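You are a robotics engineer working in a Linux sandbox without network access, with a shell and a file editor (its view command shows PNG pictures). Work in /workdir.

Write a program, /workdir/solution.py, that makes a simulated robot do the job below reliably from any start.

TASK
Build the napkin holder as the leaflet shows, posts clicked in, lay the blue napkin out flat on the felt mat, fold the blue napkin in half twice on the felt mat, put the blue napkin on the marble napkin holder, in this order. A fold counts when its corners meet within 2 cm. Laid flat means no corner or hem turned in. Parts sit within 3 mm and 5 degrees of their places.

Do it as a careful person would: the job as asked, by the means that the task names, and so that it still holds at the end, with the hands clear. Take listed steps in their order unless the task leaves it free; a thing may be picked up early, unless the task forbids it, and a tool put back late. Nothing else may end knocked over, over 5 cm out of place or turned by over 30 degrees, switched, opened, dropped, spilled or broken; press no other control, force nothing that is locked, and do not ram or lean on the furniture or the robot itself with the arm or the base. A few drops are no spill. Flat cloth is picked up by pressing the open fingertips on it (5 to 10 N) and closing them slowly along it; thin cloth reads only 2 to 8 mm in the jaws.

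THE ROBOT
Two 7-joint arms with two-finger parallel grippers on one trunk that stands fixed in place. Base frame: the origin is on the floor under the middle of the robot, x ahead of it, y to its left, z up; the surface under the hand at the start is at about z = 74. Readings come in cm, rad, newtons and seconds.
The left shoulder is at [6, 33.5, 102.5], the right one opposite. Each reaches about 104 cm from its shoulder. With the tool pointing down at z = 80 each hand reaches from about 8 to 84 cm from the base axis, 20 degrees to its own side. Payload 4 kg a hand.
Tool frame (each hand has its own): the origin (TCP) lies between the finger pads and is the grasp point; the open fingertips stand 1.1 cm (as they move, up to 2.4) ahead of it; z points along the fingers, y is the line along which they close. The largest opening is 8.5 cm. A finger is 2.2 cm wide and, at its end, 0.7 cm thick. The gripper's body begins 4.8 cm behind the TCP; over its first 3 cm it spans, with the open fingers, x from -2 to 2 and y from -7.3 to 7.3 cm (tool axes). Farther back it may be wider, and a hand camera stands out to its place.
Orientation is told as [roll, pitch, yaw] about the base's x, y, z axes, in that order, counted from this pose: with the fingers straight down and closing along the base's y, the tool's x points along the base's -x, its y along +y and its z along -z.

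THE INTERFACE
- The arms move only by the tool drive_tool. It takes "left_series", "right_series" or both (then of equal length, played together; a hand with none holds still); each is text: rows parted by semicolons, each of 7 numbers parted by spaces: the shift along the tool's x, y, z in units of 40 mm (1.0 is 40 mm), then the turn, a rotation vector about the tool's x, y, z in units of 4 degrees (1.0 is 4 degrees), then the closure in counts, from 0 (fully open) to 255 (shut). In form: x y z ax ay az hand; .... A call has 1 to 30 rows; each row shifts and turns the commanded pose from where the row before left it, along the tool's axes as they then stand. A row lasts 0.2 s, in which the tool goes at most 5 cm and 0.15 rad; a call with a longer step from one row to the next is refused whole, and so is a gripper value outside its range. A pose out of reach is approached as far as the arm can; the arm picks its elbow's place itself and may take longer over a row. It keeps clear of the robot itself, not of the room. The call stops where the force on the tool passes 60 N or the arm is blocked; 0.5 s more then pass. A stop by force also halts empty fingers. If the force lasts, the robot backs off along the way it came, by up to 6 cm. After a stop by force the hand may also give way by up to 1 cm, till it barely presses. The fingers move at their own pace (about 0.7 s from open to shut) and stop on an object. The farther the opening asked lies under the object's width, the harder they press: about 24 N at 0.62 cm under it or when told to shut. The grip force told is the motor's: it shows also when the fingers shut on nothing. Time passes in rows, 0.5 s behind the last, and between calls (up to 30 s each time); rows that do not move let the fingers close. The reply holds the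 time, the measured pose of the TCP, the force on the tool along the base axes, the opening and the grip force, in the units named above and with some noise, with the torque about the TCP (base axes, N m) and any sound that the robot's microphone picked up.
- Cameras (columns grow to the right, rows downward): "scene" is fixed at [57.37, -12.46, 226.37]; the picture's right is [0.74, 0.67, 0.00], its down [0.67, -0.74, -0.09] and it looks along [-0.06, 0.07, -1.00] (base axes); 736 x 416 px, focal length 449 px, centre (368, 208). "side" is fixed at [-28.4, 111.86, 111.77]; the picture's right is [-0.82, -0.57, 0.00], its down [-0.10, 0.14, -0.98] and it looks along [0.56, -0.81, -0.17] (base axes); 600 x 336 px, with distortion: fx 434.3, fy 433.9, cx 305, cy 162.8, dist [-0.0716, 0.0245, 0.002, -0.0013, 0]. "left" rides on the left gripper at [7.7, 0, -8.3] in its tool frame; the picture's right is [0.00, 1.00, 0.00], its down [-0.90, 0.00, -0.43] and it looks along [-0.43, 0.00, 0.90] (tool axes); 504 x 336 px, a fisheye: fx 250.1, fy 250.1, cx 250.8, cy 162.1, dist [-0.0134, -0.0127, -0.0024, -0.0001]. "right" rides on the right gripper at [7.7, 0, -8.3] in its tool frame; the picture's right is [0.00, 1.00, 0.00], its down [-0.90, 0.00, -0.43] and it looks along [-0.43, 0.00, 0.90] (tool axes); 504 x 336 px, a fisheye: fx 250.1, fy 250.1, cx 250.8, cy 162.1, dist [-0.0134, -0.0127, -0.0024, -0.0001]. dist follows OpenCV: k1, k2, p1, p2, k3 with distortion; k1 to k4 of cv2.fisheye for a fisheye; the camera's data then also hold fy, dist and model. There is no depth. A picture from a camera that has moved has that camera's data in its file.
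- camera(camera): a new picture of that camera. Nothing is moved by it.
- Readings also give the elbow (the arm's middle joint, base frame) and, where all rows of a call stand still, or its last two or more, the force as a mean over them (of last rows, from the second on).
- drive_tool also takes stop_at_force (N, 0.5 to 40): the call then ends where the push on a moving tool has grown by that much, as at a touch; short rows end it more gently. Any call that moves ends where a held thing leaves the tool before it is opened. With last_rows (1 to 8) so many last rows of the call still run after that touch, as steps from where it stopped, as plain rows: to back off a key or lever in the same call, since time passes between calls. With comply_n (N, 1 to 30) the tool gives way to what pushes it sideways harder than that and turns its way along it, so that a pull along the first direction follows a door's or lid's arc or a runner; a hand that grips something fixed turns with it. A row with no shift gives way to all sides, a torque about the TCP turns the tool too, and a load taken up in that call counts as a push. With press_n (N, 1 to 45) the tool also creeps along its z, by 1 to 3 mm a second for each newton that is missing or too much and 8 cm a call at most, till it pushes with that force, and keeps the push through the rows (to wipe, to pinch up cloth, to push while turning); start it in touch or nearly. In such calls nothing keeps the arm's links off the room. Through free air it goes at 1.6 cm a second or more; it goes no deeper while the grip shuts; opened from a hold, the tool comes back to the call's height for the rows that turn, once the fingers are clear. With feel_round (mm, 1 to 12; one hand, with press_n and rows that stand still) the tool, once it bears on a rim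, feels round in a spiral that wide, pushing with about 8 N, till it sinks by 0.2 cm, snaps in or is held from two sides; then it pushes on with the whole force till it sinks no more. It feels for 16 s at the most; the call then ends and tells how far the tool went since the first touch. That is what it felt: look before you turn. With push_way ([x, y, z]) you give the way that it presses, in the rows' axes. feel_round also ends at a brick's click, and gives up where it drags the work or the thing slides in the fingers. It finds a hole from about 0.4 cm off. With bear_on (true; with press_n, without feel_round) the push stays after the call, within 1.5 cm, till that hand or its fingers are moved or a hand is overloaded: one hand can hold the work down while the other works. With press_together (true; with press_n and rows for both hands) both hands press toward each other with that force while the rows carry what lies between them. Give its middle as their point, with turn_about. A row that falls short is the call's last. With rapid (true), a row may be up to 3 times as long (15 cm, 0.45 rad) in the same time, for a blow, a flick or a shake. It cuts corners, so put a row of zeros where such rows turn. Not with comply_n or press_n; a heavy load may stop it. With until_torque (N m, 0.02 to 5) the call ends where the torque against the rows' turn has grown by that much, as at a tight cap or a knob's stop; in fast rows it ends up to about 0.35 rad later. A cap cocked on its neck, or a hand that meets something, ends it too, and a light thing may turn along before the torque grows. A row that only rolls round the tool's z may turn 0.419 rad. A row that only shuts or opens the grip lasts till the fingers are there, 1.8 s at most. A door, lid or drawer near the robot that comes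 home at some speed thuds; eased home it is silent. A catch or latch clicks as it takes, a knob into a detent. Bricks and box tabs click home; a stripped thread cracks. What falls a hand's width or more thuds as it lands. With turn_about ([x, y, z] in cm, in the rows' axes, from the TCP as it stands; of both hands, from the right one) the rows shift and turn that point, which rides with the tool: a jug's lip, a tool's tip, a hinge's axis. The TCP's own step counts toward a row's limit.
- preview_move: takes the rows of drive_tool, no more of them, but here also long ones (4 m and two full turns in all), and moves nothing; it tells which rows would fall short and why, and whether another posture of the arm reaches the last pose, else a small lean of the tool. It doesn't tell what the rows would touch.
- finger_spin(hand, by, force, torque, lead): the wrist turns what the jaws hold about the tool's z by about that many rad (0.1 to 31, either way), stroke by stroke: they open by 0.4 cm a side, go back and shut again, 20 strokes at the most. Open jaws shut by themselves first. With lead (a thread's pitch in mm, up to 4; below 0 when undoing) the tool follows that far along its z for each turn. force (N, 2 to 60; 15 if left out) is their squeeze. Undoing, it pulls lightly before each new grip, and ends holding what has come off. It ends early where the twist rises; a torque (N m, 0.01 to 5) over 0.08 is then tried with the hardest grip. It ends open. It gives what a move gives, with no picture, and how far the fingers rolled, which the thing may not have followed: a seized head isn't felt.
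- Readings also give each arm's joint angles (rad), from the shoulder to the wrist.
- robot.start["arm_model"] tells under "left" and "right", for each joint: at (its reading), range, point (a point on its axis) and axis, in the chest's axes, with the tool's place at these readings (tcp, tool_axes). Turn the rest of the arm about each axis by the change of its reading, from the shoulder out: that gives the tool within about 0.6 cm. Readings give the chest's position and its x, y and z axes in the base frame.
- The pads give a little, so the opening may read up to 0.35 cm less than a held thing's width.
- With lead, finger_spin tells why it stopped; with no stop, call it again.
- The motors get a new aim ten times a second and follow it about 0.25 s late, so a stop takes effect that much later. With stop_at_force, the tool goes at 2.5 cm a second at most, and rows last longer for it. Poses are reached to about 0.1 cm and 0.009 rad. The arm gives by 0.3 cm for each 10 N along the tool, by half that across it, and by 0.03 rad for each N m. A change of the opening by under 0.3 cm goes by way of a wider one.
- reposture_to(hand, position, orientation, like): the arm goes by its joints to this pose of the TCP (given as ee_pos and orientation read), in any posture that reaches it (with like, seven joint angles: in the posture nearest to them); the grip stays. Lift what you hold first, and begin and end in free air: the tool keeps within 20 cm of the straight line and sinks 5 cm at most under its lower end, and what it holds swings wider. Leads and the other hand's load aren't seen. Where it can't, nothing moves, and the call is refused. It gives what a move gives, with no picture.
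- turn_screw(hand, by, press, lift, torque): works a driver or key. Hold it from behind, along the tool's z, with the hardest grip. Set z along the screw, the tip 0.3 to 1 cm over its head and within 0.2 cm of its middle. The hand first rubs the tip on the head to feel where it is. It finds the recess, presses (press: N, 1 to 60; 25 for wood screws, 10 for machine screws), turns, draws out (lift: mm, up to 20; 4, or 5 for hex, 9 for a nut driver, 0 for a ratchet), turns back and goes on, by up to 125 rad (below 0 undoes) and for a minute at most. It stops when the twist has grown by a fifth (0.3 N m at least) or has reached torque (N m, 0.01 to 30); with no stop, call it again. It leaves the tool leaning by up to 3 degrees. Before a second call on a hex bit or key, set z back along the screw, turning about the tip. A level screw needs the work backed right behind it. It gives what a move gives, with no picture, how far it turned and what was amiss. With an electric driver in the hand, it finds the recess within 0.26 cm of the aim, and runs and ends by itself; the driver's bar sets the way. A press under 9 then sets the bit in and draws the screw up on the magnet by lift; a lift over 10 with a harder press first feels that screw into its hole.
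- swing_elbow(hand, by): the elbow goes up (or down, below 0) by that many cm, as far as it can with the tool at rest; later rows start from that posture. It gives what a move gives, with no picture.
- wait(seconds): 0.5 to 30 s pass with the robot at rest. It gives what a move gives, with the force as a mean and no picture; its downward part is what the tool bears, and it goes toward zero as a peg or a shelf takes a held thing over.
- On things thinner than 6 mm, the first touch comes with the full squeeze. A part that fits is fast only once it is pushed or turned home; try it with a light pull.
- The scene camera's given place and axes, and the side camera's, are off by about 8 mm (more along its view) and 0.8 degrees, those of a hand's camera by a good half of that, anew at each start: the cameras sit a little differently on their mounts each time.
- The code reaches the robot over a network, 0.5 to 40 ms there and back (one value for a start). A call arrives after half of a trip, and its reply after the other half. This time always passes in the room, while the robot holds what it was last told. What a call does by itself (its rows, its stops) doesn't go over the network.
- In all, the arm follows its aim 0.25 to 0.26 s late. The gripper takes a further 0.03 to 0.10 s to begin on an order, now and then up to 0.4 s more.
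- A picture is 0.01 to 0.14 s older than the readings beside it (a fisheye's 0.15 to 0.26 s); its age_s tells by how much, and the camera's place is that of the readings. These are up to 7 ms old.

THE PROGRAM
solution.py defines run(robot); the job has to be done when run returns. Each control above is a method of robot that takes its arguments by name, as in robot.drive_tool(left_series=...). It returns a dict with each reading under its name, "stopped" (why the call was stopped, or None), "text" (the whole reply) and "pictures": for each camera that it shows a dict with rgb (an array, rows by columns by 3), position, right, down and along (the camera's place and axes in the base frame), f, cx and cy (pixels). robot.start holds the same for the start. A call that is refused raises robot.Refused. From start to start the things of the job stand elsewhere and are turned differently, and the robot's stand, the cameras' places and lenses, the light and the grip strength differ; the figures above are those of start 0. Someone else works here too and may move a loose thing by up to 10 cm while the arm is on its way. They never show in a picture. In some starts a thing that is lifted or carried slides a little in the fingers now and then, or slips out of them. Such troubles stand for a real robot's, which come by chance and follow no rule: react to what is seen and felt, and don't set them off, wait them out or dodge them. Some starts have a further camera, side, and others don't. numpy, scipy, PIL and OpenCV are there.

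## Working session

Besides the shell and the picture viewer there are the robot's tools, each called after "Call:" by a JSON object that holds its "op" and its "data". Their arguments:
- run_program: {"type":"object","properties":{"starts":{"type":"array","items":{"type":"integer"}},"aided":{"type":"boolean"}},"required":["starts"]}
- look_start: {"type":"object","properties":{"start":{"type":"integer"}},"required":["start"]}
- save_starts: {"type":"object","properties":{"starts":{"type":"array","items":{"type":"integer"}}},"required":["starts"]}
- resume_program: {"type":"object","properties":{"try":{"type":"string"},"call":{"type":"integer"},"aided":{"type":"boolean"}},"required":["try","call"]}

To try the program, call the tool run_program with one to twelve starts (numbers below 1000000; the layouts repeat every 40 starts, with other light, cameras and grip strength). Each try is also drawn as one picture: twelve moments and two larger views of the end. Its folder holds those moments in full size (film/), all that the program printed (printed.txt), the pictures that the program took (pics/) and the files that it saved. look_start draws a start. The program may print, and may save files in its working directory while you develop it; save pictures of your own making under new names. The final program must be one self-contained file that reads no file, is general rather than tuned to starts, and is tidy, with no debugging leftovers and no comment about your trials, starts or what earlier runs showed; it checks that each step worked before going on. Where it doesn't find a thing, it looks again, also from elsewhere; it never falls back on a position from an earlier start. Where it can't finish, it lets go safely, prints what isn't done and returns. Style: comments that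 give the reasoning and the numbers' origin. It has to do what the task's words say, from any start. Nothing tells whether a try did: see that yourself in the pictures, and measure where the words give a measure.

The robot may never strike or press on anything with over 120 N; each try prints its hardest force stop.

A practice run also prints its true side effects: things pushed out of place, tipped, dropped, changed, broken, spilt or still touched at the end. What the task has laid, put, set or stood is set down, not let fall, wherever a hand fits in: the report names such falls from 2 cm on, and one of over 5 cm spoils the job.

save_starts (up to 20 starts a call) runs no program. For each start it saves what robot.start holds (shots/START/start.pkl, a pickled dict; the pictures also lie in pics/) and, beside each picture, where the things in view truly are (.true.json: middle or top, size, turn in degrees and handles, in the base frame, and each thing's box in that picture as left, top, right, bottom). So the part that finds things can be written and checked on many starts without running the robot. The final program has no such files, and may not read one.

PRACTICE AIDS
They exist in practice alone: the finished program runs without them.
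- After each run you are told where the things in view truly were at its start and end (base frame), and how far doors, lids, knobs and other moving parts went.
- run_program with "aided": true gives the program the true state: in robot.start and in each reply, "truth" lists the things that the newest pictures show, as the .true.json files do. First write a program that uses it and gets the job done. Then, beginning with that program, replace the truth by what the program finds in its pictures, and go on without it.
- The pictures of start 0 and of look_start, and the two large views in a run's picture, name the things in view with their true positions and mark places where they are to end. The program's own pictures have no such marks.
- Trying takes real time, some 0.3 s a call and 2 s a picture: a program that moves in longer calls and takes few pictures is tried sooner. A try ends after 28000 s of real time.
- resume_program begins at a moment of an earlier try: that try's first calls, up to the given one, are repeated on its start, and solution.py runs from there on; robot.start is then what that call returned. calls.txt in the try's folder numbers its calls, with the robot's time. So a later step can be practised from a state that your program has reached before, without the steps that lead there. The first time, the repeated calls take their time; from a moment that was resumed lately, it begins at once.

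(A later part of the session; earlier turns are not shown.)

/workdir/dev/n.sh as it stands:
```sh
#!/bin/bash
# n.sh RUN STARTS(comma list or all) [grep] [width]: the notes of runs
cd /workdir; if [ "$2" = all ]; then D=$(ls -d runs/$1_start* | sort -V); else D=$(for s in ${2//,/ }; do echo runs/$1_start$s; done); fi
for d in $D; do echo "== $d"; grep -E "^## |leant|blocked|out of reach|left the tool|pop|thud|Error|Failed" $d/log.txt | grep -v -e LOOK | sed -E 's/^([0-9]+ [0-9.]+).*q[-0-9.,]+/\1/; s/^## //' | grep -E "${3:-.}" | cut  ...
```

```bash
cd /workdir; cat src/60_spread.py
```

```text
# ---------------------------------------------------------------------------------------------
# Handling the napkin
# ---------------------------------------------------------------------------------------------

PINCH = 3.6  # opening from which flat cloth buckles up into a ridge that the jaws can hold
# A corner is pinched so that this ridge runs along one hem and out through the other, where it is free
# to rise. The middle between the fingers keeps so far from these hems that both stand wholly on cloth.
FROM_HEM, FROM_SIDE = 2.9, 1.5
# The knuckles, the finger links and the camera's housing, in the tool's axes.
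HAND_HULL = np.array([(x, y * side, z) for side in (-1, 1)
                      for x, y, z in ((-2, 7.3, -4.8), (2, 7.3, -4.8), (0, 4.5, -1), (10.5, 2.5, -7))])
Pinch = namedtuple("Pinch", "cost xy axes side")
# Where a corner is to go, the heading of the cloth from it there, and the side (1 is left) of the
# corner's middle line on which the hem lies that is to be held.
Goal = namedtuple("Goal", "xy runs hem")


class Cloth:
    """What the hands can do with cloth."""

    def __init__(self, bench):
        self.bench, self.arms, self.mat = bench, bench.arms, bench.mat
        self.side = {}  # for each hand that is shut on cloth: its camera's side, counted from the way the cloth runs

    def holds(self, hand):
        """Cloth reads 0.8 mm or more, empty jaws under 0.3 mm."""
        return hand in self.side and 0.045 < self.arms.opening(hand) < 1.6

    def holds_firmly(self, hand):
        """A ridge that reaches well up between the pads reads 1.5 mm or more."""
        return self.holds(hand) and self.arms.opening(hand) > 0.145

    def overview(self, hand, xy, z=116):
        """The napkin's outline, looked for from elsewhere too if it isn't seen whole at the given place."""
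        bench, mat = self.bench, self.mat
        bench.rise(hand, 88)
        self.arms.straighten(hand, SWIVEL[hand], 0.6)
        for place in (xy, mat.place(2, 25 if hand == "left" else -5), mat.place(8, 5)):
            views = [bench.look_at(hand, at(place, MAT_Z), z, mat.yaw, 20 * DEG, 0)]
            outline = find_napkin(views, mat.place(2, 3), (32, 54), MAT_Z + 0.2)
            if outline and len(outline.cut):
                views.append(bench.look_at(hand, at((place + outline.cut.mean(0)) / 2, MAT_Z), z, mat.yaw, 20 * DEG))
                outline = find_napkin(views, mat.place(2, 3), (32, 54), MAT_Z + 0.2)
            if outline and outline.share > 0.08:
                note('OUTLINE', outline.share, mat.local(outline.box.middle), outline.size, outline.box.yaw / DEG, outline.dent, [round(c.angle / DEG) for c in outline.corners], napkin())  # DEV
                return outline
        raise Failed("the napkin was not found")

    def cramped(self, position, axes):
        """How deep the hand would reach into the space of the holder's rails and posts."""
        points = position + HAND_HULL @ axes.T
        depth = np.c_[SOCKET_OFF + 1.6 - np.abs(self.bench.holder.local(points)), RAIL_SEATED_Z + 2 - points[:, 2]]
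        return max(0.0, depth.min(1).max())

    def pinch_pose(self, hand, corner, goal, deeper=0.0):
        """Where and how to pinch a corner.

        Where the arm's range or the holder forbid the best pose, the ridge runs along the other hem or askew.
        """
        turning = wrap(goal.runs - heading(corner.inward)) - outward(hand, goal.xy) + outward(hand, corner.xy)
        narrowing = (FROM_HEM + PINCH / 2) / math.tan(np.clip(corner.angle, 60 * DEG, 90 * DEG))
        options = []
        for hem, half, askew in itertools.product((1, -1), (0, math.pi), (0, 20 * DEG, -20 * DEG)):
            along = heading(corner.inward) + hem * corner.angle / 2
            xy = Frame(corner.xy, along).place(FROM_SIDE + narrowing + deeper + abs(askew), -hem * (FROM_HEM + deeper))
            side = along + half + askew
            pose = tips(at(xy, MAT_Z), level(hand, at(xy, MAT_Z), side))
            wound = wrap(side - outward(hand, xy))
            cost = (self.bench.trouble(hand, *pose) + 5 * self.cramped(*pose) + 3 * abs(askew) + 0.05 * half
                    + 1.5 * (hem != goal.hem) + 4 * max(0, max(abs(wound), abs(wound + turning)) - 140 * DEG)
                    + 5 * (not self.is_level_under(xy, side)))
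            options.append(Pinch(cost, xy, pose[1], hem * 45 * DEG + half + askew))
        return min(options, key=lambda option: option.cost)

    def is_level_under(self, xy, side):
        """Whether both fingers stand on one level there: a finger jams on the mat's edge."""
        spots = [Frame(xy, side).place(a, b) for a in (-0.9, 0.9) for b in (-2.3, 2.3)]
        return len({self.bench.floor(spot) for spot in spots}) == 1

    def close_look(self, hand, corner, goal):
        """The same corner seen from close by, or None if the napkin is no longer there."""
        floor = self.bench.floor(corner.xy)
        side = heading(self.pinch_pose(hand, corner, goal).axes[:, 0])
        self.bench.rise(hand, 86)
        view = self.bench.look_at(hand, at(corner.xy + corner.inward, floor), 88, side, 10 * DEG, 0)
        outline = find_napkin([view], corner.xy, 10, floor + 0.25)
        if outline is None:
            return None
        near = [other for other in outline.corners if norm(other.xy - corner.xy) < 2.5]
        if near:
            return min(near, key=lambda other: norm(other.xy - corner.xy))
        return corner if outline.covers(corner.xy + corner.inward * 2)[0] else None

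    def land(self, spots, opening, force, hover=6.0):
        """Bring the fingertips down on {hand: (xy, axes)} till each feels a force."""
        floors = {hand: self.bench.floor(xy) for hand, (xy, _) in spots.items()}
        for hand in spots:
            self.bench.rise(hand, floors[hand] + hover)
        for height, speed in ((hover, 20), (1.6, 10)):
            self.arms.move({hand: (at(xy, floors[hand] + height) - tip_ahead(opening) * axes[:, 2], axes, grip_for(opening))
                            for hand, (xy, axes) in spots.items()}, speed=speed)
        for hand in spots:
            self.arms.shift(hand, -UP * 2.8, speed=3, stop_at_force=force)

    def pinch(self, spots, force=8, drift=np.zeros(3)):
        """Press the open fingertips on the cloth at {hand: (xy, axes)} and close them slowly.

        The hand moves by `drift` as they close, so that one finger can stay where it is.
        """
        arms = self.arms
        self.land(spots, PINCH, 3)
        steps = np.r_[0, 0, np.linspace(0, 1, 9), 1]  # smaller steps would go by way of wider openings
        arms.play({hand: [(arms.aim[hand][0] + drift * k, arms.aim[hand][1], grip_for(PINCH * (1 - k))) for k in steps]
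                   for hand in spots}, press_n=force)
        arms.move({hand: (arms.position(hand) + UP * 0.3, None) for hand in spots}, rest=2)
        self.squeeze(spots)
        note('PINCHED', {hand[0]: arms.opening(hand) for hand in spots})  # DEV

    def squeeze(self, hands):
        """Jaws that met a thick wad are left with a few N once it collapses. They are told to shut anew."""
        arms = self.arms
        for _ in range(2):
            soft = [hand for hand in hands if arms.state[hand + "_grasp_force"] < 14 and arms.opening(hand) > 0.045]
            if soft:
                arms.play({hand: [(*arms.aim[hand], grip) for grip in (grip_for(arms.opening(hand) + 0.35), 255, 255, 255)]
                           for hand in soft}, lambda: True)
                note('SQUEEZED', [(arms.opening(hand), arms.state[hand + "_grasp_force"]) for hand in soft])  # DEV

    def unpinch(self, hands, slide=0.0, spread=0.0):
        """Undo pinches: bear on the cloth and open, so that the outer finger spreads the ridge toward the hem.

        The inner finger stays where it is, or follows by `slide` and draws the cloth behind it straight.
        Two hands also move apart by `spread`: a slack hem between them would roll under.
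        """
        arms, paths = self.arms, {}
        for hand in hands:
            arms.shift(hand, -UP * 2.0, speed=3, stop_at_force=2)
        for hand in hands:
            position, axes = arms.aim[hand]
            closing = at(unit(axes[:2, 1]), 0)
            out = closing * np.clip(-2 * closing[:2] @ way(self.runs(hand)), -1, 1)
            apart = at(unit((position - np.mean([arms.aim[other][0] for other in hands], axis=0))[:2]), 0) * spread
            paths[hand] = [(position + apart * (0.6 + 0.4 * k) + out * (2.1 + slide) * k, axes, grip_for(4.2 * k))
                           for k in np.r_[0, np.linspace(0, 1, 10), 1]]
            del self.side[hand]
        arms.play(paths, lambda: True, press_n=4)
        self.lift_off(hands)

    def take_corners(self, corners, goals):
        """Pinch {hand: corner}, again and deeper where the jaws get no firm hold. True if all hold cloth."""
        for deeper in (0.0, 0.4, 1.0):
            loose, spots = [hand for hand in corners if not self.holds_firmly(hand)], {}
            if deeper:
                self.unpinch(loose)
            for hand in loose:
                corner = self.close_look(hand, corners[hand], goals[hand])
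                note('CORNER', hand, corner and (corner.xy.round(1).tolist(), round(heading(corner.inward) / DEG), round(corner.angle / DEG)), corner and corner_off(corner.xy))  # DEV
                if corner is None:
                    return False
                cost, xy, axes, self.side[hand] = self.pinch_pose(hand, corner, goals[hand], deeper)
                note('POSE', cost, round(self.side[hand] / DEG), goals[hand].hem)  # DEV
                spots[hand] = (xy, axes)
                self.arms.go(hand, *tips(at(xy, 84), axes, grip_for(PINCH)))
            self.pinch(spots)
            if all(map(self.holds_firmly, corners)):
                break
        return all(map(self.holds, corners))

    def fingertips(self, hand):
        position, axes = self.arms.pose(hand)
        return position + 2.45 * axes[:, 2]

    def runs(self, hand):
        """The heading in which the cloth runs from the hand that holds it."""
        axes = self.arms.aim[hand][1]
        upright = turn(unit(np.cross(axes[:, 2], -UP)) * math.acos(np.clip(-axes[2, 2], -1, 1))) @ axes
        return heading(upright[:, 0]) - self.side[hand]

    def span(self):
        return norm((self.fingertips("left") - self.fingertips("right"))[:2])

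    def follow(self, goals, speed, rest=0):
        """Move through goals with cloth in the hands; False if it is lost or an arm balks."""
        def held():
            return all(map(self.holds, goals[0]))

        return (held() and self.arms.move(goals, speed=speed, rest=rest, still_held=held) and held()
                and all(norm(self.arms.position(hand) - goal[0]) < 4 for hand, goal in goals[-1].items()))

    def carry(self, ways, speed=15, rest=0, lean=easy):
        """The same for [{hand: (place of the fingertips, heading of the cloth from them)}]."""
        return self.follow([{hand: tips(position, lean(hand, position, runs + self.side[hand]))
                             for hand, (position, runs) in goal.items()} for goal in ways], speed, rest)

    def let_go(self):
        """Put down what the hands hold, open them and lift them off."""
        arms, mat = self.arms, self.mat
        hanging = [hand for hand in HANDS if self.holds(hand) and self.fingertips(hand)[2] > MAT_Z + 3]
        if len(hanging) == 1:
            hand, other = hanging[0], HANDS[hanging[0] == "left"]
            self.release([other])
            self.bench.park(other)
            self.draw_out(hand)
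        elif hanging:
            middle = (self.fingertips("left") + self.fingertips("right")) / 2
            back = mat.place(*np.clip(mat.local(middle), (-5, 0), (5, 20))) - middle[:2]
            arms.move([{hand: (arms.aim[hand][0] + at(back, down), None) for hand in HANDS}
                       for down in (0, MAT_Z + 3 - middle[2])], speed=12)
        self.release(HANDS)

    def draw_out(self, hand):
        """Let the napkin hang from one hand and draw it down toward that hand's side.

        The left hand has room for 14 cm of drag. The napkin hangs up to 48 cm.
        """
        mat, runs = self.mat, self.mat.yaw - SIDE[hand] * math.pi / 2
        ahead = max(-6.0, 50 - mat.middle[0])
        if hand == "left":
            up, down = ((12, 49.5), (-15, 52.5)), ((-2, 47), (14, 35), (45, 3.5), (49, 1.5))
        else:
            up, down = ((5, 51), (30, 51)), ((22, 45), (-13, 6), (-15, 1.5))
        now = self.fingertips(hand)
        clear = 126 if self.mat.local(now)[1] < -20 else 98  # over the holder, it must first hang clear of the rails
        up, down = ([at(mat.place(ahead, left), MAT_Z + height) for left, height in part] for part in (up, down))
        return (self.carry([{hand: (position, runs)} for position in [at(now, max(now[2], clear))] + up], speed=20, rest=3)
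                and self.carry([{hand: (position, runs)} for position in down]))

    def release(self, hands):
        """Open the hands that are shut and lift them off."""
        arms = self.arms
        hands = [hand for hand in hands if self.side.pop(hand, None) is not None]
        if hands:
            arms.move({hand: (None, None, grip_for(PINCH)) for hand in hands}, rest=1)
            self.lift_off(hands)

    def lift_off(self, hands):
        self.arms.move({hand: (self.bench.above(hand, self.arms.aim[hand][0][2] + 7), None) for hand in hands}, speed=12)


# ---------------------------------------------------------------------------------------------
# Laying the napkin out
# ---------------------------------------------------------------------------------------------

class Track(Frame):
    """A way along which both hands draw the napkin down, from `first` to `last`."""

    def __init__(self, middle, yaw, first, last):
        super().__init__(middle, yaw)
        self.first, self.last = first, last

    def goal(self, hand, ahead=0.0, span=EDGE, runs=135 * DEG):
        """Where a hand is on this way, with the cloth running off at the angle `runs` from it."""
        side = SIDE[hand] * (1 if self.ahead[0] > 0 else -1)
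        return Goal(self.place(ahead, side * span / 2), self.yaw - side * runs, side)


class Spreader(Cloth):
    """Hanging cloth sorts itself: its lowest tip is a true corner, and that trails when the cloth is
    drawn down over the table. So any grip gives one corner, the two grips together give its neighbour,
    and two neighbours open the whole napkin."""

    def __init__(self, bench):
        super().__init__(bench)
        mat = self.mat
        # The held hem ends 4.7 cm beyond `last`, and upright hands reach to x = 74.5. On the way back, the
        # napkin starts clear of the leaflet; hung by a diagonal, it keeps left of the leaflet and the holder.
        self.forward = Track(mat.middle, mat.yaw, -24, min(13.6, 74.5 - mat.middle[0]))
        self.backward = Track(mat.middle, mat.yaw + math.pi, -18.5, 15.0)
        self.diagonal = Track(mat.place(0, 13), mat.yaw + math.pi, -20, 13)

    def spread(self):
        """Work on the napkin till it lies flat on the mat; returns its outline."""
        bench, mat = self.bench, self.mat
        bench.park("right")
        outline, held_at, smoothed, stuck = self.overview("left", mat.place(0, 15)), [], 0, 0
        for _ in range(18):
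            if self.is_flat(outline):
                return outline
            hem = None
            try:
                if smoothed < 2 and self.nearly_flat(outline):
                    smoothed += 1
                    self.smooth(outline)
                else:
                    hem, smoothed = self.best_hem(outline, held_at) if stuck < 2 else None, 0
                    held_at = self.lay_by_hem(*hem) if hem else self.unravel(outline)
                    note('DONE', bool(held_at), self.bench.robot.n, self.arms.state['clock'])  # DEV
            except bench.robot.Refused:
                held_at = []
            self.let_go()
            bench.park("right")
            outline = self.overview("left", mat.place(-4, 2))
            stuck = stuck + 1 if hem and outline.share < 0.7 else 0
        raise Failed("the napkin does not lie flat")

    def is_flat(self, outline):
        """A corner turned in is blunt and shortens a diagonal; a hem turned in shortens or dents a side."""
        ends = outline.ends
        side, diagonal = (np.linalg.norm(ends - np.roll(ends, k, axis=0), axis=1).min() for k in (1, 2))
        on_mat = np.all(np.abs(self.mat.local(outline.rim)) < MAT_HALF)
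        note('FLAT?', outline.share, side, diagonal, outline.dent, on_mat, [outline.has_corner(end, 1, 74, 104) for end in ends].count(True))  # DEV
        return (on_mat and outline.share > 0.945 and outline.dent < 0.9
                and side > EDGE - 1.9 and diagonal > EDGE * math.sqrt(2) - 2.6
                and all(outline.has_corner(end, 1, 74, 104) or self.curls_up(end) for end in ends))

    def curls_up(self, end):
        """A tip that merely curls up is blunt from above too, but shows again when seen at 45 degrees from inside."""
        mat = self.mat
        inside = mat.place(*(mat.local(end) - np.sign(mat.local(end)) * (8, 26)))
        seen = find_napkin([self.bench.look_at("left", at(inside, MAT_Z), 92, mat.yaw, 20 * DEG, 0)], end, 10, MAT_Z + 0.2)
        note('CURL', end, seen and [round(c.angle / DEG) for c in seen.corners if norm(c.xy - end) < 3], napkin())  # DEV
        return bool(seen) and seen.has_corner(end, 3, 60, 102)

    def nearly_flat(self, outline):
        """Whether each corner lies open and within a short slide of its place, and no hem is rolled far under."""
        for signs in itertools.product((-1, 1), repeat=2):
            end = outline.end(*signs)
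            if norm(self.mat.local(end) - np.array(signs) * EDGE / 2) > 6.5 or not outline.has_corner(end, 1.5, 62, 116):
                return False
        return outline.share > 0.86 and outline.dent < 2.4

    def smooth(self, outline):
        """Slide the corners out to those of a true square with shut fingertips, which draws out the slack."""
        arms, mat = self.arms, self.mat
        off = mat.local(outline.box.middle)
        middle = np.clip(off, -1.0, 1.0)
        first = -1 if off[0] > 0 else 1  # pull the napkin toward the mat's middle rather than push it
        for ahead in (first, -first):
            if ahead != first:
                self.bench.park("right")
                outline = self.overview("left", mat.place(-4, 0))
                if self.is_flat(outline):
                    return
            spots, slides = {}, {}
            for hand in HANDS:
                signs = np.array([ahead, SIDE[hand]])
                end = outline.end(*signs)
                xy = end + unit(outline.cells[np.linalg.norm(outline.cells - end, axis=1) < 5].mean(0) - end) * 2.2
                slides[hand] = at(mat.place(*(middle + signs * EDGE / 2)) - end, 0)
                spots[hand] = (xy, easy(hand, at(xy + slides[hand][:2] / 2, MAT_Z), mat.yaw + 60 * DEG))
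            note('SMOOTH', ahead, *slides.values())  # DEV
            self.bench.rise("right", 92)
            arms.move({hand: tips(at(xy, 88), axes, 255) for hand, (xy, axes) in spots.items()})
            self.land(spots, 0.0, 2)
            arms.move({hand: (arms.aim[hand][0] + slides[hand], None) for hand in HANDS}, speed=4, press_n=3)
            self.lift_off(HANDS)

    def best_hem(self, outline, held_at):
        """Two corners that look like the ends of one hem, by hand, and the track to lay them down on.

        Those last held are the least likely to lie open. The same face stays up on either track, so
        that the pinched corners don't roll over.
        """
        options = []
        for a, b in itertools.permutations(filter(self.can_pinch, outline.corners), 2):
            moving = left_of(unit(b.xy - a.xy))  # from the cloth across the hem; seen this way, a lies on the left
            if 27 < norm(b.xy - a.xy) < 39.5 and np.mean((outline.cells - a.xy) @ moving > 2) < 0.06:
                onward = abs(wrap(heading(moving) - self.mat.yaw)) < 112 * DEG
                track, corners = (self.forward, dict(zip(HANDS, (a, b)))) if onward else (self.backward, dict(zip(HANDS, (b, a))))
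                pinches = {hand: self.pinch_pose(hand, corner, track.goal(hand)) for hand, corner in corners.items()}
                cost = (abs(norm(b.xy - a.xy) - EDGE + 1) / 4 + 0.4 * abs(wrap(heading(moving) - track.yaw))
                        + 0.5 * crowding({hand: tips(at(pinch.xy, MAT_Z), pinch.axes) for hand, pinch in pinches.items()}))
                for hand, corner in corners.items():
                    cost += (abs(corner.angle - 90 * DEG) / (20 * DEG) + 0.4 * pinches[hand].cost
                             + 0.6 * any(norm(corner.xy - xy) < 8 for xy in held_at))
                options.append((cost, corners, track))
        note('HEMS', [(round(o[0], 1), round(o[2].yaw / DEG), [self.mat.local(c.xy).round().tolist() for c in o[1].values()]) for o in options])  # DEV
        options = [option for option in options if option[0] < 9]
        return min(options, key=lambda option: option[0])[1:] if options and outline.share > 0.46 else None

    def can_pinch(self, corner):
        """Whether there is level table under this corner, away from the holder."""
        spot = corner.xy + corner.inward * 3.3
        ahead, left = self.mat.local(spot)
        return (-19.5 < ahead < 24 and -20 < left < 48.5
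                and any(self.is_level_under(spot, heading(corner.inward) + hem * corner.angle / 2) for hem in (1, -1)))

    def unravel(self, outline):
        """From any heap to a napkin laid down by two neighbouring corners. Returns where they lie, or []."""
        mat, bench = self.mat, self.bench
        goal = Goal(mat.place(0, 15), mat.yaw - math.pi / 2, 1)

        def merit(corner):
            """The farther out a tip lies, the likelier it is a true corner."""
            pinch = self.pinch_pose("left", corner, goal)
            poses = {"left": tips(at(pinch.xy, MAT_Z), pinch.axes), "right": self.arms.aim["right"]}
            return norm(corner.xy - outline.middle) - pinch.cost - 3 * crowding(poses)

        ends = [corner for corner in outline.corners if self.can_pinch(corner) and corner.angle < 115 * DEG]
        corner = max(ends, key=merit, default=Corner(outline.middle + mat.left * 3, -mat.left, math.pi))
        for tries_left in (2, 1, 0):
            if not (self.take_corners({"left": corner}, {"left": goal}) and self.draw_out("left")):
                return []
            outline = self.overview("right", mat.place(-5, 8), 108)
            held = self.fingertips("left")[:2]
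            corner = outline.tip(unit(outline.middle - held))
            span = norm(corner.xy - held) - FROM_HEM
            note('SINGLE', span, corner.angle / DEG, corner_off(corner.xy), corner_off(held))  # DEV
            if self.can_pinch(corner) and (span > 34.5 and 60 * DEG < corner.angle < 110 * DEG or not tries_left):
                break
            self.release(["left"])
            bench.park("right")
        else:
            return []
        if not self.take_corners({"right": corner}, {"right": self.forward.goal("right")}):
            return []
        # The farthest that a corner of a square can hang below a chord that starts at its neighbour.
        hang = min(EDGE ** 2 / (self.span() + 3), EDGE - 2)
        if not (self.hang_up(self.diagonal, self.span() - 1, hang, 90 * DEG) and self.draw_down(self.diagonal, hang, 90 * DEG)):
            return []
        self.release(["left"])
        corner = self.overview("left", mat.place(0, 18), 108).tip(mat.ahead)
        length = norm(corner.xy - self.fingertips("right")[:2])
        note('APEX', length, corner.angle / DEG, corner_off(corner.xy), corner_off(self.fingertips("right")))  # DEV
        # Two layers may lie there; set well inside the hems, the fingers take the upper one alone.
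        if 24 < length < EDGE + 2 and self.take_corners({"left": corner}, {"left": self.forward.goal("left")}):
            return self.lay_out(self.forward)
        return []

    def both(self, track, ahead, height, span, runs):
        goals = {hand: track.goal(hand, ahead, span, runs) for hand in HANDS}
        return {hand: (at(goal.xy, MAT_Z + height), goal.runs) for hand, goal in goals.items()}

    def hang_up(self, track, span, hang, runs):
        """Lift the napkin between both hands till it hangs free over the start of a track."""
        now = {hand: self.fingertips(hand)[:2] for hand in HANDS}
        middle = (now["left"] + now["right"]) / 2
        turned = wrap(heading(now["left"] - now["right"]) - heading(track.goal("left").xy - track.goal("right").xy))
        slack = min(self.span() - 2, span)
        ways = [{hand: (at(now[hand] + unit(middle - now[hand]), MAT_Z + 10), self.runs(hand)) for hand in HANDS}]
        # It swings round over the middle of the mat, away from the leaflet and the rails.
        over = self.mat.place(*np.clip(self.mat.local(middle), (-6, 2), (2, 20)))
        for place, k, height in (((middle + over) / 2, 0.7, 0.6), (over, 0.35, 0.9), (over, 0.0, 1.05)):
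            swung = self.both(Track(place, track.yaw, 0, 0), 0, hang * height, slack, runs)
            ways.append({hand: (at(place, 0) + turn(UP * turned * k) @ (position - at(place, 0)), cloth + turned * k)
                         for hand, (position, cloth) in swung.items()})
        return self.carry(ways) and self.carry([self.both(track, track.first, hang + 2.5, span, runs)], speed=12, rest=3)

    def draw_down(self, track, hang, runs, low=0.7):
        """Lay the hanging napkin along a track, a little flatter than 45 degrees so that its end trails."""
        span, travel = self.span(), min(track.last - track.first, hang + 8)
        steps = ((0, 1), (0.28, 0.75), (0.53, 0.5), (0.75, 0.25), (0.95, 0))
        ways = [self.both(track, track.first + travel * k, hang * height + max(0.7, low * (1 - height)), span, runs)
                for k, height in steps]
        return self.carry(ways + [self.both(track, track.last, low, span, runs)], speed=12)

    def lay_by_hem(self, corners, track):
        self.bench.rise("left", 90)
        return self.lay_out(track) if self.take_corners(corners, {hand: track.goal(hand) for hand in HANDS}) else []

    def lay_out(self, track):
        """Hang the napkin up by the hem between the hands, stretch that and lay it down. Returns where they let go."""
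        arms, hang, runs = self.arms, EDGE - FROM_HEM - PINCH / 2, 135 * DEG
        longest = EDGE - 2 * FROM_SIDE + 1.5
        if not self.hang_up(track, min(self.span() - 1, longest - 4), hang, runs):
            return []
        # A hem pulls with 1.5 N when it is straight, and a firm pinch holds 4 N.
        apart = at(unit((self.fingertips("left") - self.fingertips("right"))[:2]), 0) * (longest - self.span()) / 2
        arms.move({hand: (arms.aim[hand][0] + apart * SIDE[hand], None) for hand in HANDS}, speed=0.7, stop_at_force=1.5)
        note('LAY', round(track.yaw / DEG), self.span(), arms.force("left"), arms.force("right"), arms.opening("left"), arms.opening("right"))  # DEV
        arms.move({hand: (arms.aim[hand][0] - unit(apart) * 0.2 * SIDE[hand], None) for hand in HANDS})
        # The strip beyond the pinches hangs down. It stays off the felt, and meets it on a short way back.
        if not (self.draw_down(track, hang, runs, low=2.0)
                and self.carry([self.both(track, track.last - 1.3, 0.6, self.span(), runs)], speed=6, lean=level)):
            return []
        held_at = [self.fingertips(hand)[:2] for hand in HANDS]
        note('LAID', self.bench.robot.n, gaps_now(1))  # DEV
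        self.unpinch(HANDS, slide=1.2, spread=1.0)
        return held_at
```

```bash
cd /workdir; dev/n.sh 084 2,16,20 'OUTLINE|DONE|SINGLE|APEX|LAY|HEMS|FLAT|BUILT|SMOOTH' 170
```

```text
== runs/084_start2
BUILT 254 320.50
OUTLINE 0.16 [2.5, 35.98] [12.84, 23.65] -15.29 1.97 [117, 101, 107, 84, 120] T[[57.5, 31.9, 74.7], [65.1, 20.7, 74.2], [60.7, 31.5, 79.2], [61.9, 46.1, 74.1]] 0.18
FLAT? 0.16 7.44 22.26 1.97 False 2
HEMS []
OUTLINE 0.38 [-7.56, 28.5] [17.13, 46.42] 19.49 0.00 [115, 97, 46] T[[54.2, 25.5, 74.1], [65.9, 4.3, 75.4], [51.2, 16.8, 76.0], [55.3, 49.3, 74.5]] 0.39
SINGLE 39.21 96.57 off[0.5, 19.2] off[3.8, 20.3]
OUTLINE 0.32 [-13.08, 13.66] [32.75, 27.75] -44.77 2.26 [61, 92, 68] T[[70.1, 9.7, 74.6], [51.0, -11.7, 74.7], [64.9, 7.7, 74.6], [48.6, 31.6, 74.1]] 0.34
APEX 26.97 92.07 off[0.6, 5.1] off[2.9, 22.2]
LAY 1 28.99 [-0.4, -0.9, 0.1] [-0.2, 0.6, -0.3] 0.19 0.17
DONE True 328 456.80
OUTLINE 0.88 [-4.35, -0.23] [35.55, 36.35] -5.17 1.01 [98, 96, 86, 97] T[[75.8, 12.3, 74.6], [73.6, -13.7, 75.4], [40.1, -20.1, 73.3], [43.0, 16.4, 74.6]] 0.88
FLAT? 0.88 30.70 46.36 1.01 False 4
HEMS [(np.float64(3.0), 1, [[13.0, 16.0], [12.0, -15.0]]), (np.float64(6.8), 1, [[-19.0, 19.0], [13.0, 16.0]])]
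LAY 1 34.90 [0.1, -1.8, 0.1] [0.1, 1.8, 0.2] 0.21 0.16
DONE True 390 569.10
OUTLINE 0.76 [0.71, 3.35] [34.18, 36.64] -10.98 1.11 [95, 92, 103, 97] T[[68.3, 13.3, 74.6], [75.7, -17.9, 77.4], [43.4, -13.4, 74.6], [52.3, 18.7, 74.6]] 0.77
FLAT? 0.76 23.27 43.51 1.11 False 4
HEMS [(np.float64(1.5), 181, [[-10.0, 21.0], [-19.0, -10.0]]), (np.float64(8.9), 1, [[13.0, -17.0], [-19.0, -10.0]]), (np.float64(2.1), 1, [[13.0, 19.0], [13.0, -17.0]])]
LAY 181 33.38 [0.6, -1.2, 0.2] [-0.7, 1.5, 0.2] 0.19 0.20
DONE True 423 627.30
OUTLINE 0.95 [-1.59, 0.08] [35.82, 36.99] 0.93 0.00 [95, 128, 100, 98] T[[76.2, 14.4, 74.6], [76.1, -17.4, 76.7], [43.6, -21.7, 74.6], [42.9, 15.2, 74.6]] 0.96
FLAT? 0.95 33.14 48.60 0.00 True 3
HEMS [(np.float64(2.0), 181, [[-19.0, 18.0], [-19.0, -18.0]]), (np.float64(9.1), 1, [[14.0, -18.0], [-19.0, -18.0]]), (np.float64(2.7), 1, [[15.0, 17.0], [14.0, -18.0]]),
LAY 181 33.84 [0.6, -1.0, 0.3] [-0.6, 1.8, 0.2] 0.21 0.21
DONE True 456 683.90
OUTLINE 0.93 [-1.97, -0.24] [35.15, 37.16] -1.53 0.25 [93, 129, 99, 103] T[[76.2, 13.8, 74.6], [74.5, -18.4, 76.5], [42.7, -21.4, 74.6], [43.5, 15.1, 74.6]] 0.93
FLAT? 0.93 32.38 48.18 0.25 True 3
HEMS [(np.float64(2.2), 181, [[-19.0, 18.0], [-20.0, -18.0]]), (np.float64(9.7), 1, [[12.0, -19.0], [-20.0, -18.0]]), (np.float64(2.5), 1, [[15.0, 16.0], [12.0, -19.0]]),
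LAY 181 33.37 [0.4, -1.2, -0.3] [0.1, 1.2, -0.1] 0.19 0.21
DONE True 489 735.80
OUTLINE 0.93 [-2.31, -0.41] [35.36, 36.84] 2.81 0.25 [87, 132, 92, 100] T[[75.4, 14.5, 74.6], [75.1, -17.3, 76.4], [43.7, -22.6, 74.6], [42.6, 13.9, 74.6]] 0.94
FLAT? 0.93 32.17 47.59 0.25 True 3
HEMS [(np.float64(2.0), 181, [[-20.0, 17.0], [-19.0, -19.0]]), (np.float64(9.9), 1, [[13.0, -18.0], [-19.0, -19.0]]), (np.float64(2.3), 1, [[13.0, 17.0], [13.0, -18.0]]),
LAY 181 33.51 [0.5, -1.8, -0.1] [-0.5, 1.1, -0.9] 0.20 0.19
DONE True 522 791.90
OUTLINE 0.91 [-2.38, 0.5] [35.7, 36.98] 2.72 0.39 [91, 133, 100, 101] T[[73.9, 16.1, 74.6], [75.4, -15.7, 76.4], [43.4, -21.9, 74.6], [43.5, 14.8, 74.6]] 0.92
FLAT? 0.91 31.27 46.57 0.39 True 3
HEMS [(np.float64(1.9), 181, [[-19.0, 18.0], [-19.0, -18.0]]), (np.float64(9.5), 1, [[13.0, -16.0], [-19.0, -18.0]]), (np.float64(2.8), 1, [[12.0, 19.0], [13.0, -16.0]]),
LAY 181 33.41 [0.1, -1.5, -0.1] [0.3, 1.6, 0.8] 0.22 0.20
DONE True 556 845.50
OUTLINE 0.94 [-1.61, -0.02] [35.55, 37.0] 0.00 0.06 [93, 128, 104, 100] T[[76.2, 14.5, 74.6], [75.9, -17.8, 77.0], [43.3, -21.6, 74.6], [43.7, 15.1, 74.6]] 0.94
FLAT? 0.94 33.22 48.35 0.06 True 3
HEMS [(np.float64(2.0), 181, [[-19.0, 18.0], [-19.0, -18.0]]), (np.float64(9.2), 1, [[14.0, -18.0], [-19.0, -18.0]]), (np.float64(2.8), 1, [[15.0, 17.0], [14.0, -18.0]]),
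LAY 181 33.77 [0.6, -1.5, 0.4] [-0.7, 1.8, 0.4] 0.21 0.20
DONE True 589 903.90
OUTLINE 0.85 [-3.77, -1.28] [34.75, 36.61] 7.22 1.68 [91, 134, 98, 123] T[[74.5, 14.0, 74.6], [71.7, -17.9, 76.4], [44.5, -24.8, 74.3], [40.2, 9.2, 72.9]] 0.87
FLAT? 0.85 27.57 43.81 1.68 False 2
HEMS [(np.float64(14.8), 1, [[9.0, -18.0], [-18.0, -21.0]]), (np.float64(2.8), 1, [[11.0, 17.0], [9.0, -18.0]])]
LAY 1 30.50 [0.3, -1.5, 0.1] [0.5, 1.9, 0.5] 0.20 0.16
DONE True 623 962.90
OUTLINE 0.91 [0.05, -3.19] [35.64, 37.02] 5.40 0.97 [98, 131, 89, 98] T[[79.2, 14.0, 74.6], [77.9, -18.4, 75.7], [46.9, -26.4, 74.1], [43.3, 9.5, 74.6]] 0.92
FLAT? 0.91 32.01 46.18 0.97 False 3
HEMS [(np.float64(4.4), 1, [[16.0, 17.0], [16.0, -16.0]]), (np.float64(8.1), 1, [[-19.0, 13.0], [16.0, 17.0]])]
LAY 1 31.04 [-0.3, -1.2, -0.4] [-0.5, 1.0, 0.2] 0.19 0.18
DONE True 656 1022.90
OUTLINE 0.84 [1.15, -3.44] [33.05, 36.81] 6.45 0.94 [96, 120, 79, 98] T[[76.3, 13.9, 74.6], [80.1, -18.0, 76.1], [49.7, -26.8, 74.1], [45.5, 9.1, 74.6]] 0.84
FLAT? 0.84 29.30 45.15 0.94 False 3
HEMS [(np.float64(4.1), 1, [[16.0, 16.0], [17.0, -18.0]]), (np.float64(9.9), 1, [[-17.0, 12.0], [16.0, 16.0]])]
== runs/084_start16
BUILT 243 317.60
OUTLINE 0.18 [6.8, 37.02] [15.18, 25.96] -23.85 0.83 [111, 96, 109, 72, 125, 120] T[[54.8, 31.2, 74.1], [63.1, 20.5, 74.1], [61.2, 28.1, 79.1], [65.2, 46.5, 74.1]] 0.19
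FLAT? 0.18 3.79 23.03 0.83 False 1
HEMS []
OUTLINE 0.29 [-2.1, 30.93] [17.03, 35.6] -15.48 2.96 [97, 65, 129, 45, 104] T[[57.0, 8.5, 74.6], [50.3, 10.9, 74.8], [54.1, 32.4, 74.0], [55.7, 26.5, 75.2]] 0.29
SINGLE 34.17 64.52 off[0.6, 7.3] off[13.5, 19.6]
OUTLINE 0.33 [-4.84, 28.16] [13.72, 49.0] 0.73 0.00 [94, 99, 134, 50] T[[49.2, 50.3, 75.9], [52.6, 23.2, 74.0], [51.3, 0.3, 75.0], [60.5, 26.0, 74.4]] 0.35
SINGLE 42.42 94.03 off[0.4, 22.6] off[5.0, 21.8]
OUTLINE 0.45 [-2.67, 15.24] [23.55, 47.22] 2.56 1.41 [87, 116, 69] T[[43.9, 36.2, 74.1], [64.1, 9.3, 74.6], [44.6, -12.8, 74.6], [67.1, 12.3, 75.3]] 0.47
APEX 31.98 115.99 off[0.4, 4.3] off[2.1, 27.7]
LAY 0 31.73 [0.2, -1.4, -0.4] [0.0, 1.5, -0.8] 0.24 0.19
DONE True 354 523.20
OUTLINE 0.92 [0.64, 1.95] [36.42, 36.8] -3.19 0.20 [91, 102, 98] T[[41.5, 18.4, 74.6], [42.4, -15.8, 76.0], [75.8, -20.5, 74.6], [74.3, 14.8, 74.8]] 0.94
FLAT? 0.92 31.06 45.61 0.20 True 3
HEMS [(np.float64(2.1), 0, [[15.0, 19.0], [18.0, -17.0]]), (np.float64(8.2), 0, [[-16.0, 21.0], [15.0, 19.0]])]
LAY 0 32.60 [-0.7, -1.5, 0.3] [0.3, 2.7, 0.5] 0.21 0.23
DONE True 387 577.70
OUTLINE 0.95 [0.9, 1.35] [36.53, 36.47] -3.30 1.45 [93, 85, 98] T[[41.6, 17.7, 74.6], [42.4, -16.3, 76.0], [76.1, -20.7, 74.6], [77.2, 14.7, 75.9]] 0.96
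FLAT? 0.95 33.31 48.25 1.45 True 3
HEMS [(np.float64(2.0), 0, [[20.0, 18.0], [18.0, -17.0]]), (np.float64(7.7), 0, [[-16.0, 20.0], [20.0, 18.0]])]
LAY 0 32.86 [0.6, -0.6, -0.5] [-0.8, 1.6, -0.9] 0.15 0.20
DONE True 420 632.40
OUTLINE 0.96 [0.04, 0.31] [36.72, 36.55] -1.29 0.49 [92, 89, 97] T[[39.9, 16.0, 74.6], [42.1, -17.8, 76.0], [76.0, -21.6, 74.6], [76.0, 14.5, 75.1]] 0.98
FLAT? 0.96 33.60 47.76 0.49 True 3
HEMS [(np.float64(1.3), 0, [[18.0, 17.0], [18.0, -18.0]]), (np.float64(6.5), 0, [[-18.0, 19.0], [18.0, 17.0]])]
LAY 0 32.65 [0.1, -1.4, -0.7] [0.6, 1.1, -0.4] 0.19 0.21
DONE True 453 689.30
OUTLINE 0.93 [1.02, 0.98] [36.86, 36.47] -4.25 0.71 [134, 93, 108, 97] T[[41.8, 17.6, 74.6], [42.1, -16.7, 76.0], [76.0, -21.5, 74.6], [75.2, 14.3, 74.6]] 0.95
FLAT? 0.93 32.75 45.99 0.71 True 2
HEMS [(np.float64(2.7), 180, [[-16.0, 20.0], [-15.0, -16.0]]), (np.float64(9.2), 0, [[18.0, -18.0], [-15.0, -16.0]]), (np.float64(2.4), 0, [[17.0, 17.0], [18.0, -18.0]]),
LAY 0 32.83 [0.7, -0.6, -1.0] [0.2, 1.3, 0.3] 0.20 0.20
DONE True 487 750.50
OUTLINE 0.93 [0.45, 0.97] [36.36, 36.57] -2.97 0.35 [134, 87, 118, 97] T[[41.1, 17.2, 74.6], [42.6, -16.9, 76.0], [75.7, -21.5, 74.6], [73.9, 14.8, 74.6]] 0.95
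FLAT? 0.93 32.16 45.39 0.35 True 2
HEMS [(np.float64(2.6), 180, [[-16.0, 20.0], [-15.0, -16.0]]), (np.float64(10.7), 0, [[18.0, -18.0], [-15.0, -16.0]]), (np.float64(3.0), 0, [[15.0, 18.0], [18.0, -18.0]])
LAY 180 31.56 [0.1, -0.8, -0.9] [-0.4, 1.6, 0.3] 0.20 0.17
DONE True 521 811.30
OUTLINE 0.90 [-3.57, -2.81] [36.12, 36.82] -7.14 1.35 [131, 95, 98, 90] T[[38.3, 14.5, 74.6], [36.7, -18.1, 74.6], [69.9, -26.7, 74.4], [74.2, 9.5, 75.0]] 0.92
FLAT? 0.90 31.23 46.46 1.35 False 3
HEMS [(np.float64(3.4), 180, [[-19.0, 17.0], [-19.0, -18.0]]), (np.float64(4.6), 0, [[-19.0, 17.0], [16.0, 12.0]])]
LAY 180 30.79 [0.1, -1.6, 0.0] [0.3, 0.9, 0.3] 0.19 0.16
DONE True 567 883.80
OUTLINE 0.83 [-4.82, -4.5] [35.28, 37.06] -9.15 0.54 [114, 89, 97, 90] T[[38.4, 13.6, 74.6], [44.0, -16.1, 74.6], [66.6, -27.2, 76.8], [73.2, 6.9, 75.0]] 0.84
FLAT? 0.83 23.98 42.96 0.54 False 3
HEMS [(np.float64(3.1), 180, [[-19.0, 16.0], [-14.0, -22.0]]), (np.float64(3.5), 0, [[-19.0, 16.0], [15.0, 10.0]])]
LAY 180 34.82 [-0.1, -2.1, -0.9] [0.9, 0.5, -0.5] 0.21 0.18
DONE True 600 937.00
OUTLINE 0.72 [-6.93, -4.0] [31.5, 38.0] -15.89 0.84 [121, 100, 99, 76] T[[40.6, 15.4, 74.6], [49.5, -16.0, 74.6], [60.7, -27.1, 77.6], [70.7, 4.8, 74.9]] 0.72
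FLAT? 0.72 19.97 39.83 0.84 False 3
HEMS [(np.float64(4.2), 180, [[-17.0, 18.0], [-16.0, -20.0]]), (np.float64(4.5), 0, [[-17.0, 18.0], [13.0, 8.0]])]
LAY 180 34.55 [-0.6, -1.1, -0.5] [-0.3, 1.3, -1.0] 0.20 0.22
DONE True 633 990.30
OUTLINE 0.65 [-8.86, -2.55] [29.51, 39.83] -18.48 0.87 [129, 94, 105, 66] T[[43.1, 17.8, 74.6], [52.5, -14.0, 74.6], [56.3, -27.5, 77.1], [67.4, 4.5, 75.6]] 0.65
FLAT? 0.65 17.92 37.90 0.87 False 1
HEMS [(np.float64(5.3), 180, [[-16.0, 20.0], [-18.0, -19.0]]), (np.float64(4.8), 0, [[-16.0, 20.0], [10.0, 7.0]])]
LAY 0 24.22 [0.4, -1.5, -0.1] [-0.7, 1.0, -0.1] 0.21 0.19
== runs/084_start20
BUILT 388 529.40
OUTLINE 0.16 [-2.11, 34.94] [13.93, 21.92] 2.61 0.06 [116, 115, 93, 129, 123] T[[53.0, 22.3, 74.3], [60.8, 10.5, 74.1], [57.9, 20.0, 80.4], [58.7, 32.2, 74.1]] 0.17
FLAT? 0.16 6.77 18.78 0.06 False 1
HEMS []
OUTLINE 0.31 [-4.35, 34.06] [14.63, 35.11] 2.54 0.09 [94, 108, 112, 99] T[[53.5, 2.8, 74.6], [55.6, 7.2, 74.6], [66.0, 33.0, 74.1], [52.6, 29.8, 74.1]] 0.32
SINGLE 29.87 94.00 off[0.5, 4.4] off[7.2, 9.8]
OUTLINE 0.33 [-4.16, 25.69] [12.57, 47.96] -4.40 0.00 [58, 75] T[[55.9, 37.6, 74.9], [55.5, 15.1, 74.0], [53.1, -11.4, 75.1], [57.8, 14.6, 74.1]] 0.35
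SINGLE 44.02 58.06 off[0.3, 26.1] off[2.0, 20.6]
OUTLINE 0.33 [-4.54, 28.99] [16.49, 45.8] -9.31 2.73 [126, 96, 108, 127, 35] T[[54.4, -7.3, 74.6], [58.4, 2.9, 74.9], [53.4, 38.5, 75.7], [55.4, 5.6, 75.6]] 0.34
SINGLE 39.72 95.87 off[0.5, 10.5] off[4.5, 30.2]
OUTLINE 0.37 [-3.52, 14.54] [23.46, 40.93] 3.28 5.47 [78, 112, 71] T[[49.9, -22.1, 74.8], [70.7, -1.8, 77.0], [46.0, 20.3, 74.3], [71.6, 2.7, 74.6]] 0.39
APEX 27.55 150.00 off[0.7, 4.8] off[2.4, 27.2]
LAY 1 25.23 [0.4, -1.6, 0.5] [-0.9, 1.0, -0.4] 0.23 0.19
DONE True 519 787.20
OUTLINE 0.48 [4.98, 7.11] [23.66, 45.82] 41.16 3.79 [96, 50] T[[77.5, -29.0, 74.6], [78.4, 0.1, 74.6], [44.2, 2.3, 78.1], [74.2, 2.5, 74.6]] 0.5
FLAT? 0.48 3.44 40.42 3.79 False 1
HEMS []
OUTLINE 0.34 [-4.9, 29.18] [14.83, 46.26] -4.74 0.91 [97, 133, 127, 52, 125] T[[53.5, -7.3, 74.6], [60.0, 12.8, 74.1], [52.2, 37.4, 77.0], [56.8, 5.2, 74.5]] 0.35
SINGLE 39.77 97.07 off[0.4, 12.5] off[4.8, 23.1]
OUTLINE 0.38 [-3.19, 14.69] [22.46, 40.78] 5.82 4.53 [76, 59] T[[49.9, -21.8, 74.6], [71.5, 0.3, 74.6], [46.2, 19.8, 75.1], [70.8, -2.5, 74.6]] 0.41
APEX 28.80 150.00 off[0.3, 2.7] off[2.2, 26.7]
LAY 1 26.82 [-0.3, -1.8, 0.4] [0.2, 1.8, 0.6] 0.22 0.20
DONE True 580 904.20
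OUTLINE 0.46 [6.08, 9.44] [20.99, 50.01] 37.56 0.32 [87, 74] T[[79.0, -28.4, 74.6], [78.1, 2.5, 74.6], [46.8, 11.7, 74.1], [75.9, -1.1, 74.5]] 0.48
FLAT? 0.46 3.70 45.63 0.32 False 1
HEMS []
DONE False 598 953.30
OUTLINE 0.19 [-4.56, 4.77] [21.3, 16.64] 35.29 1.41 [108, 127, 135, 78, 89, 97, 117] T[[50.4, -4.9, 74.8], [54.8, -8.4, 74.9], [60.0, -0.6, 74.6], [57.1, -3.8, 74.6]] 0.1
FLAT? 0.19 11.31 18.28 1.41 True 0
HEMS []
OUTLINE 0.35 [-4.86, 35.57] [19.0, 35.31] 9.82 3.12 [130, 79, 74, 131, 69] T[[53.2, 32.4, 74.1], [56.2, 24.0, 74.1], [52.6, 3.3, 75.3], [66.8, 6.9, 74.6]] 0.34
SINGLE 29.33 78.97 off[0.5, 14.8] off[4.6, 11.7]
```

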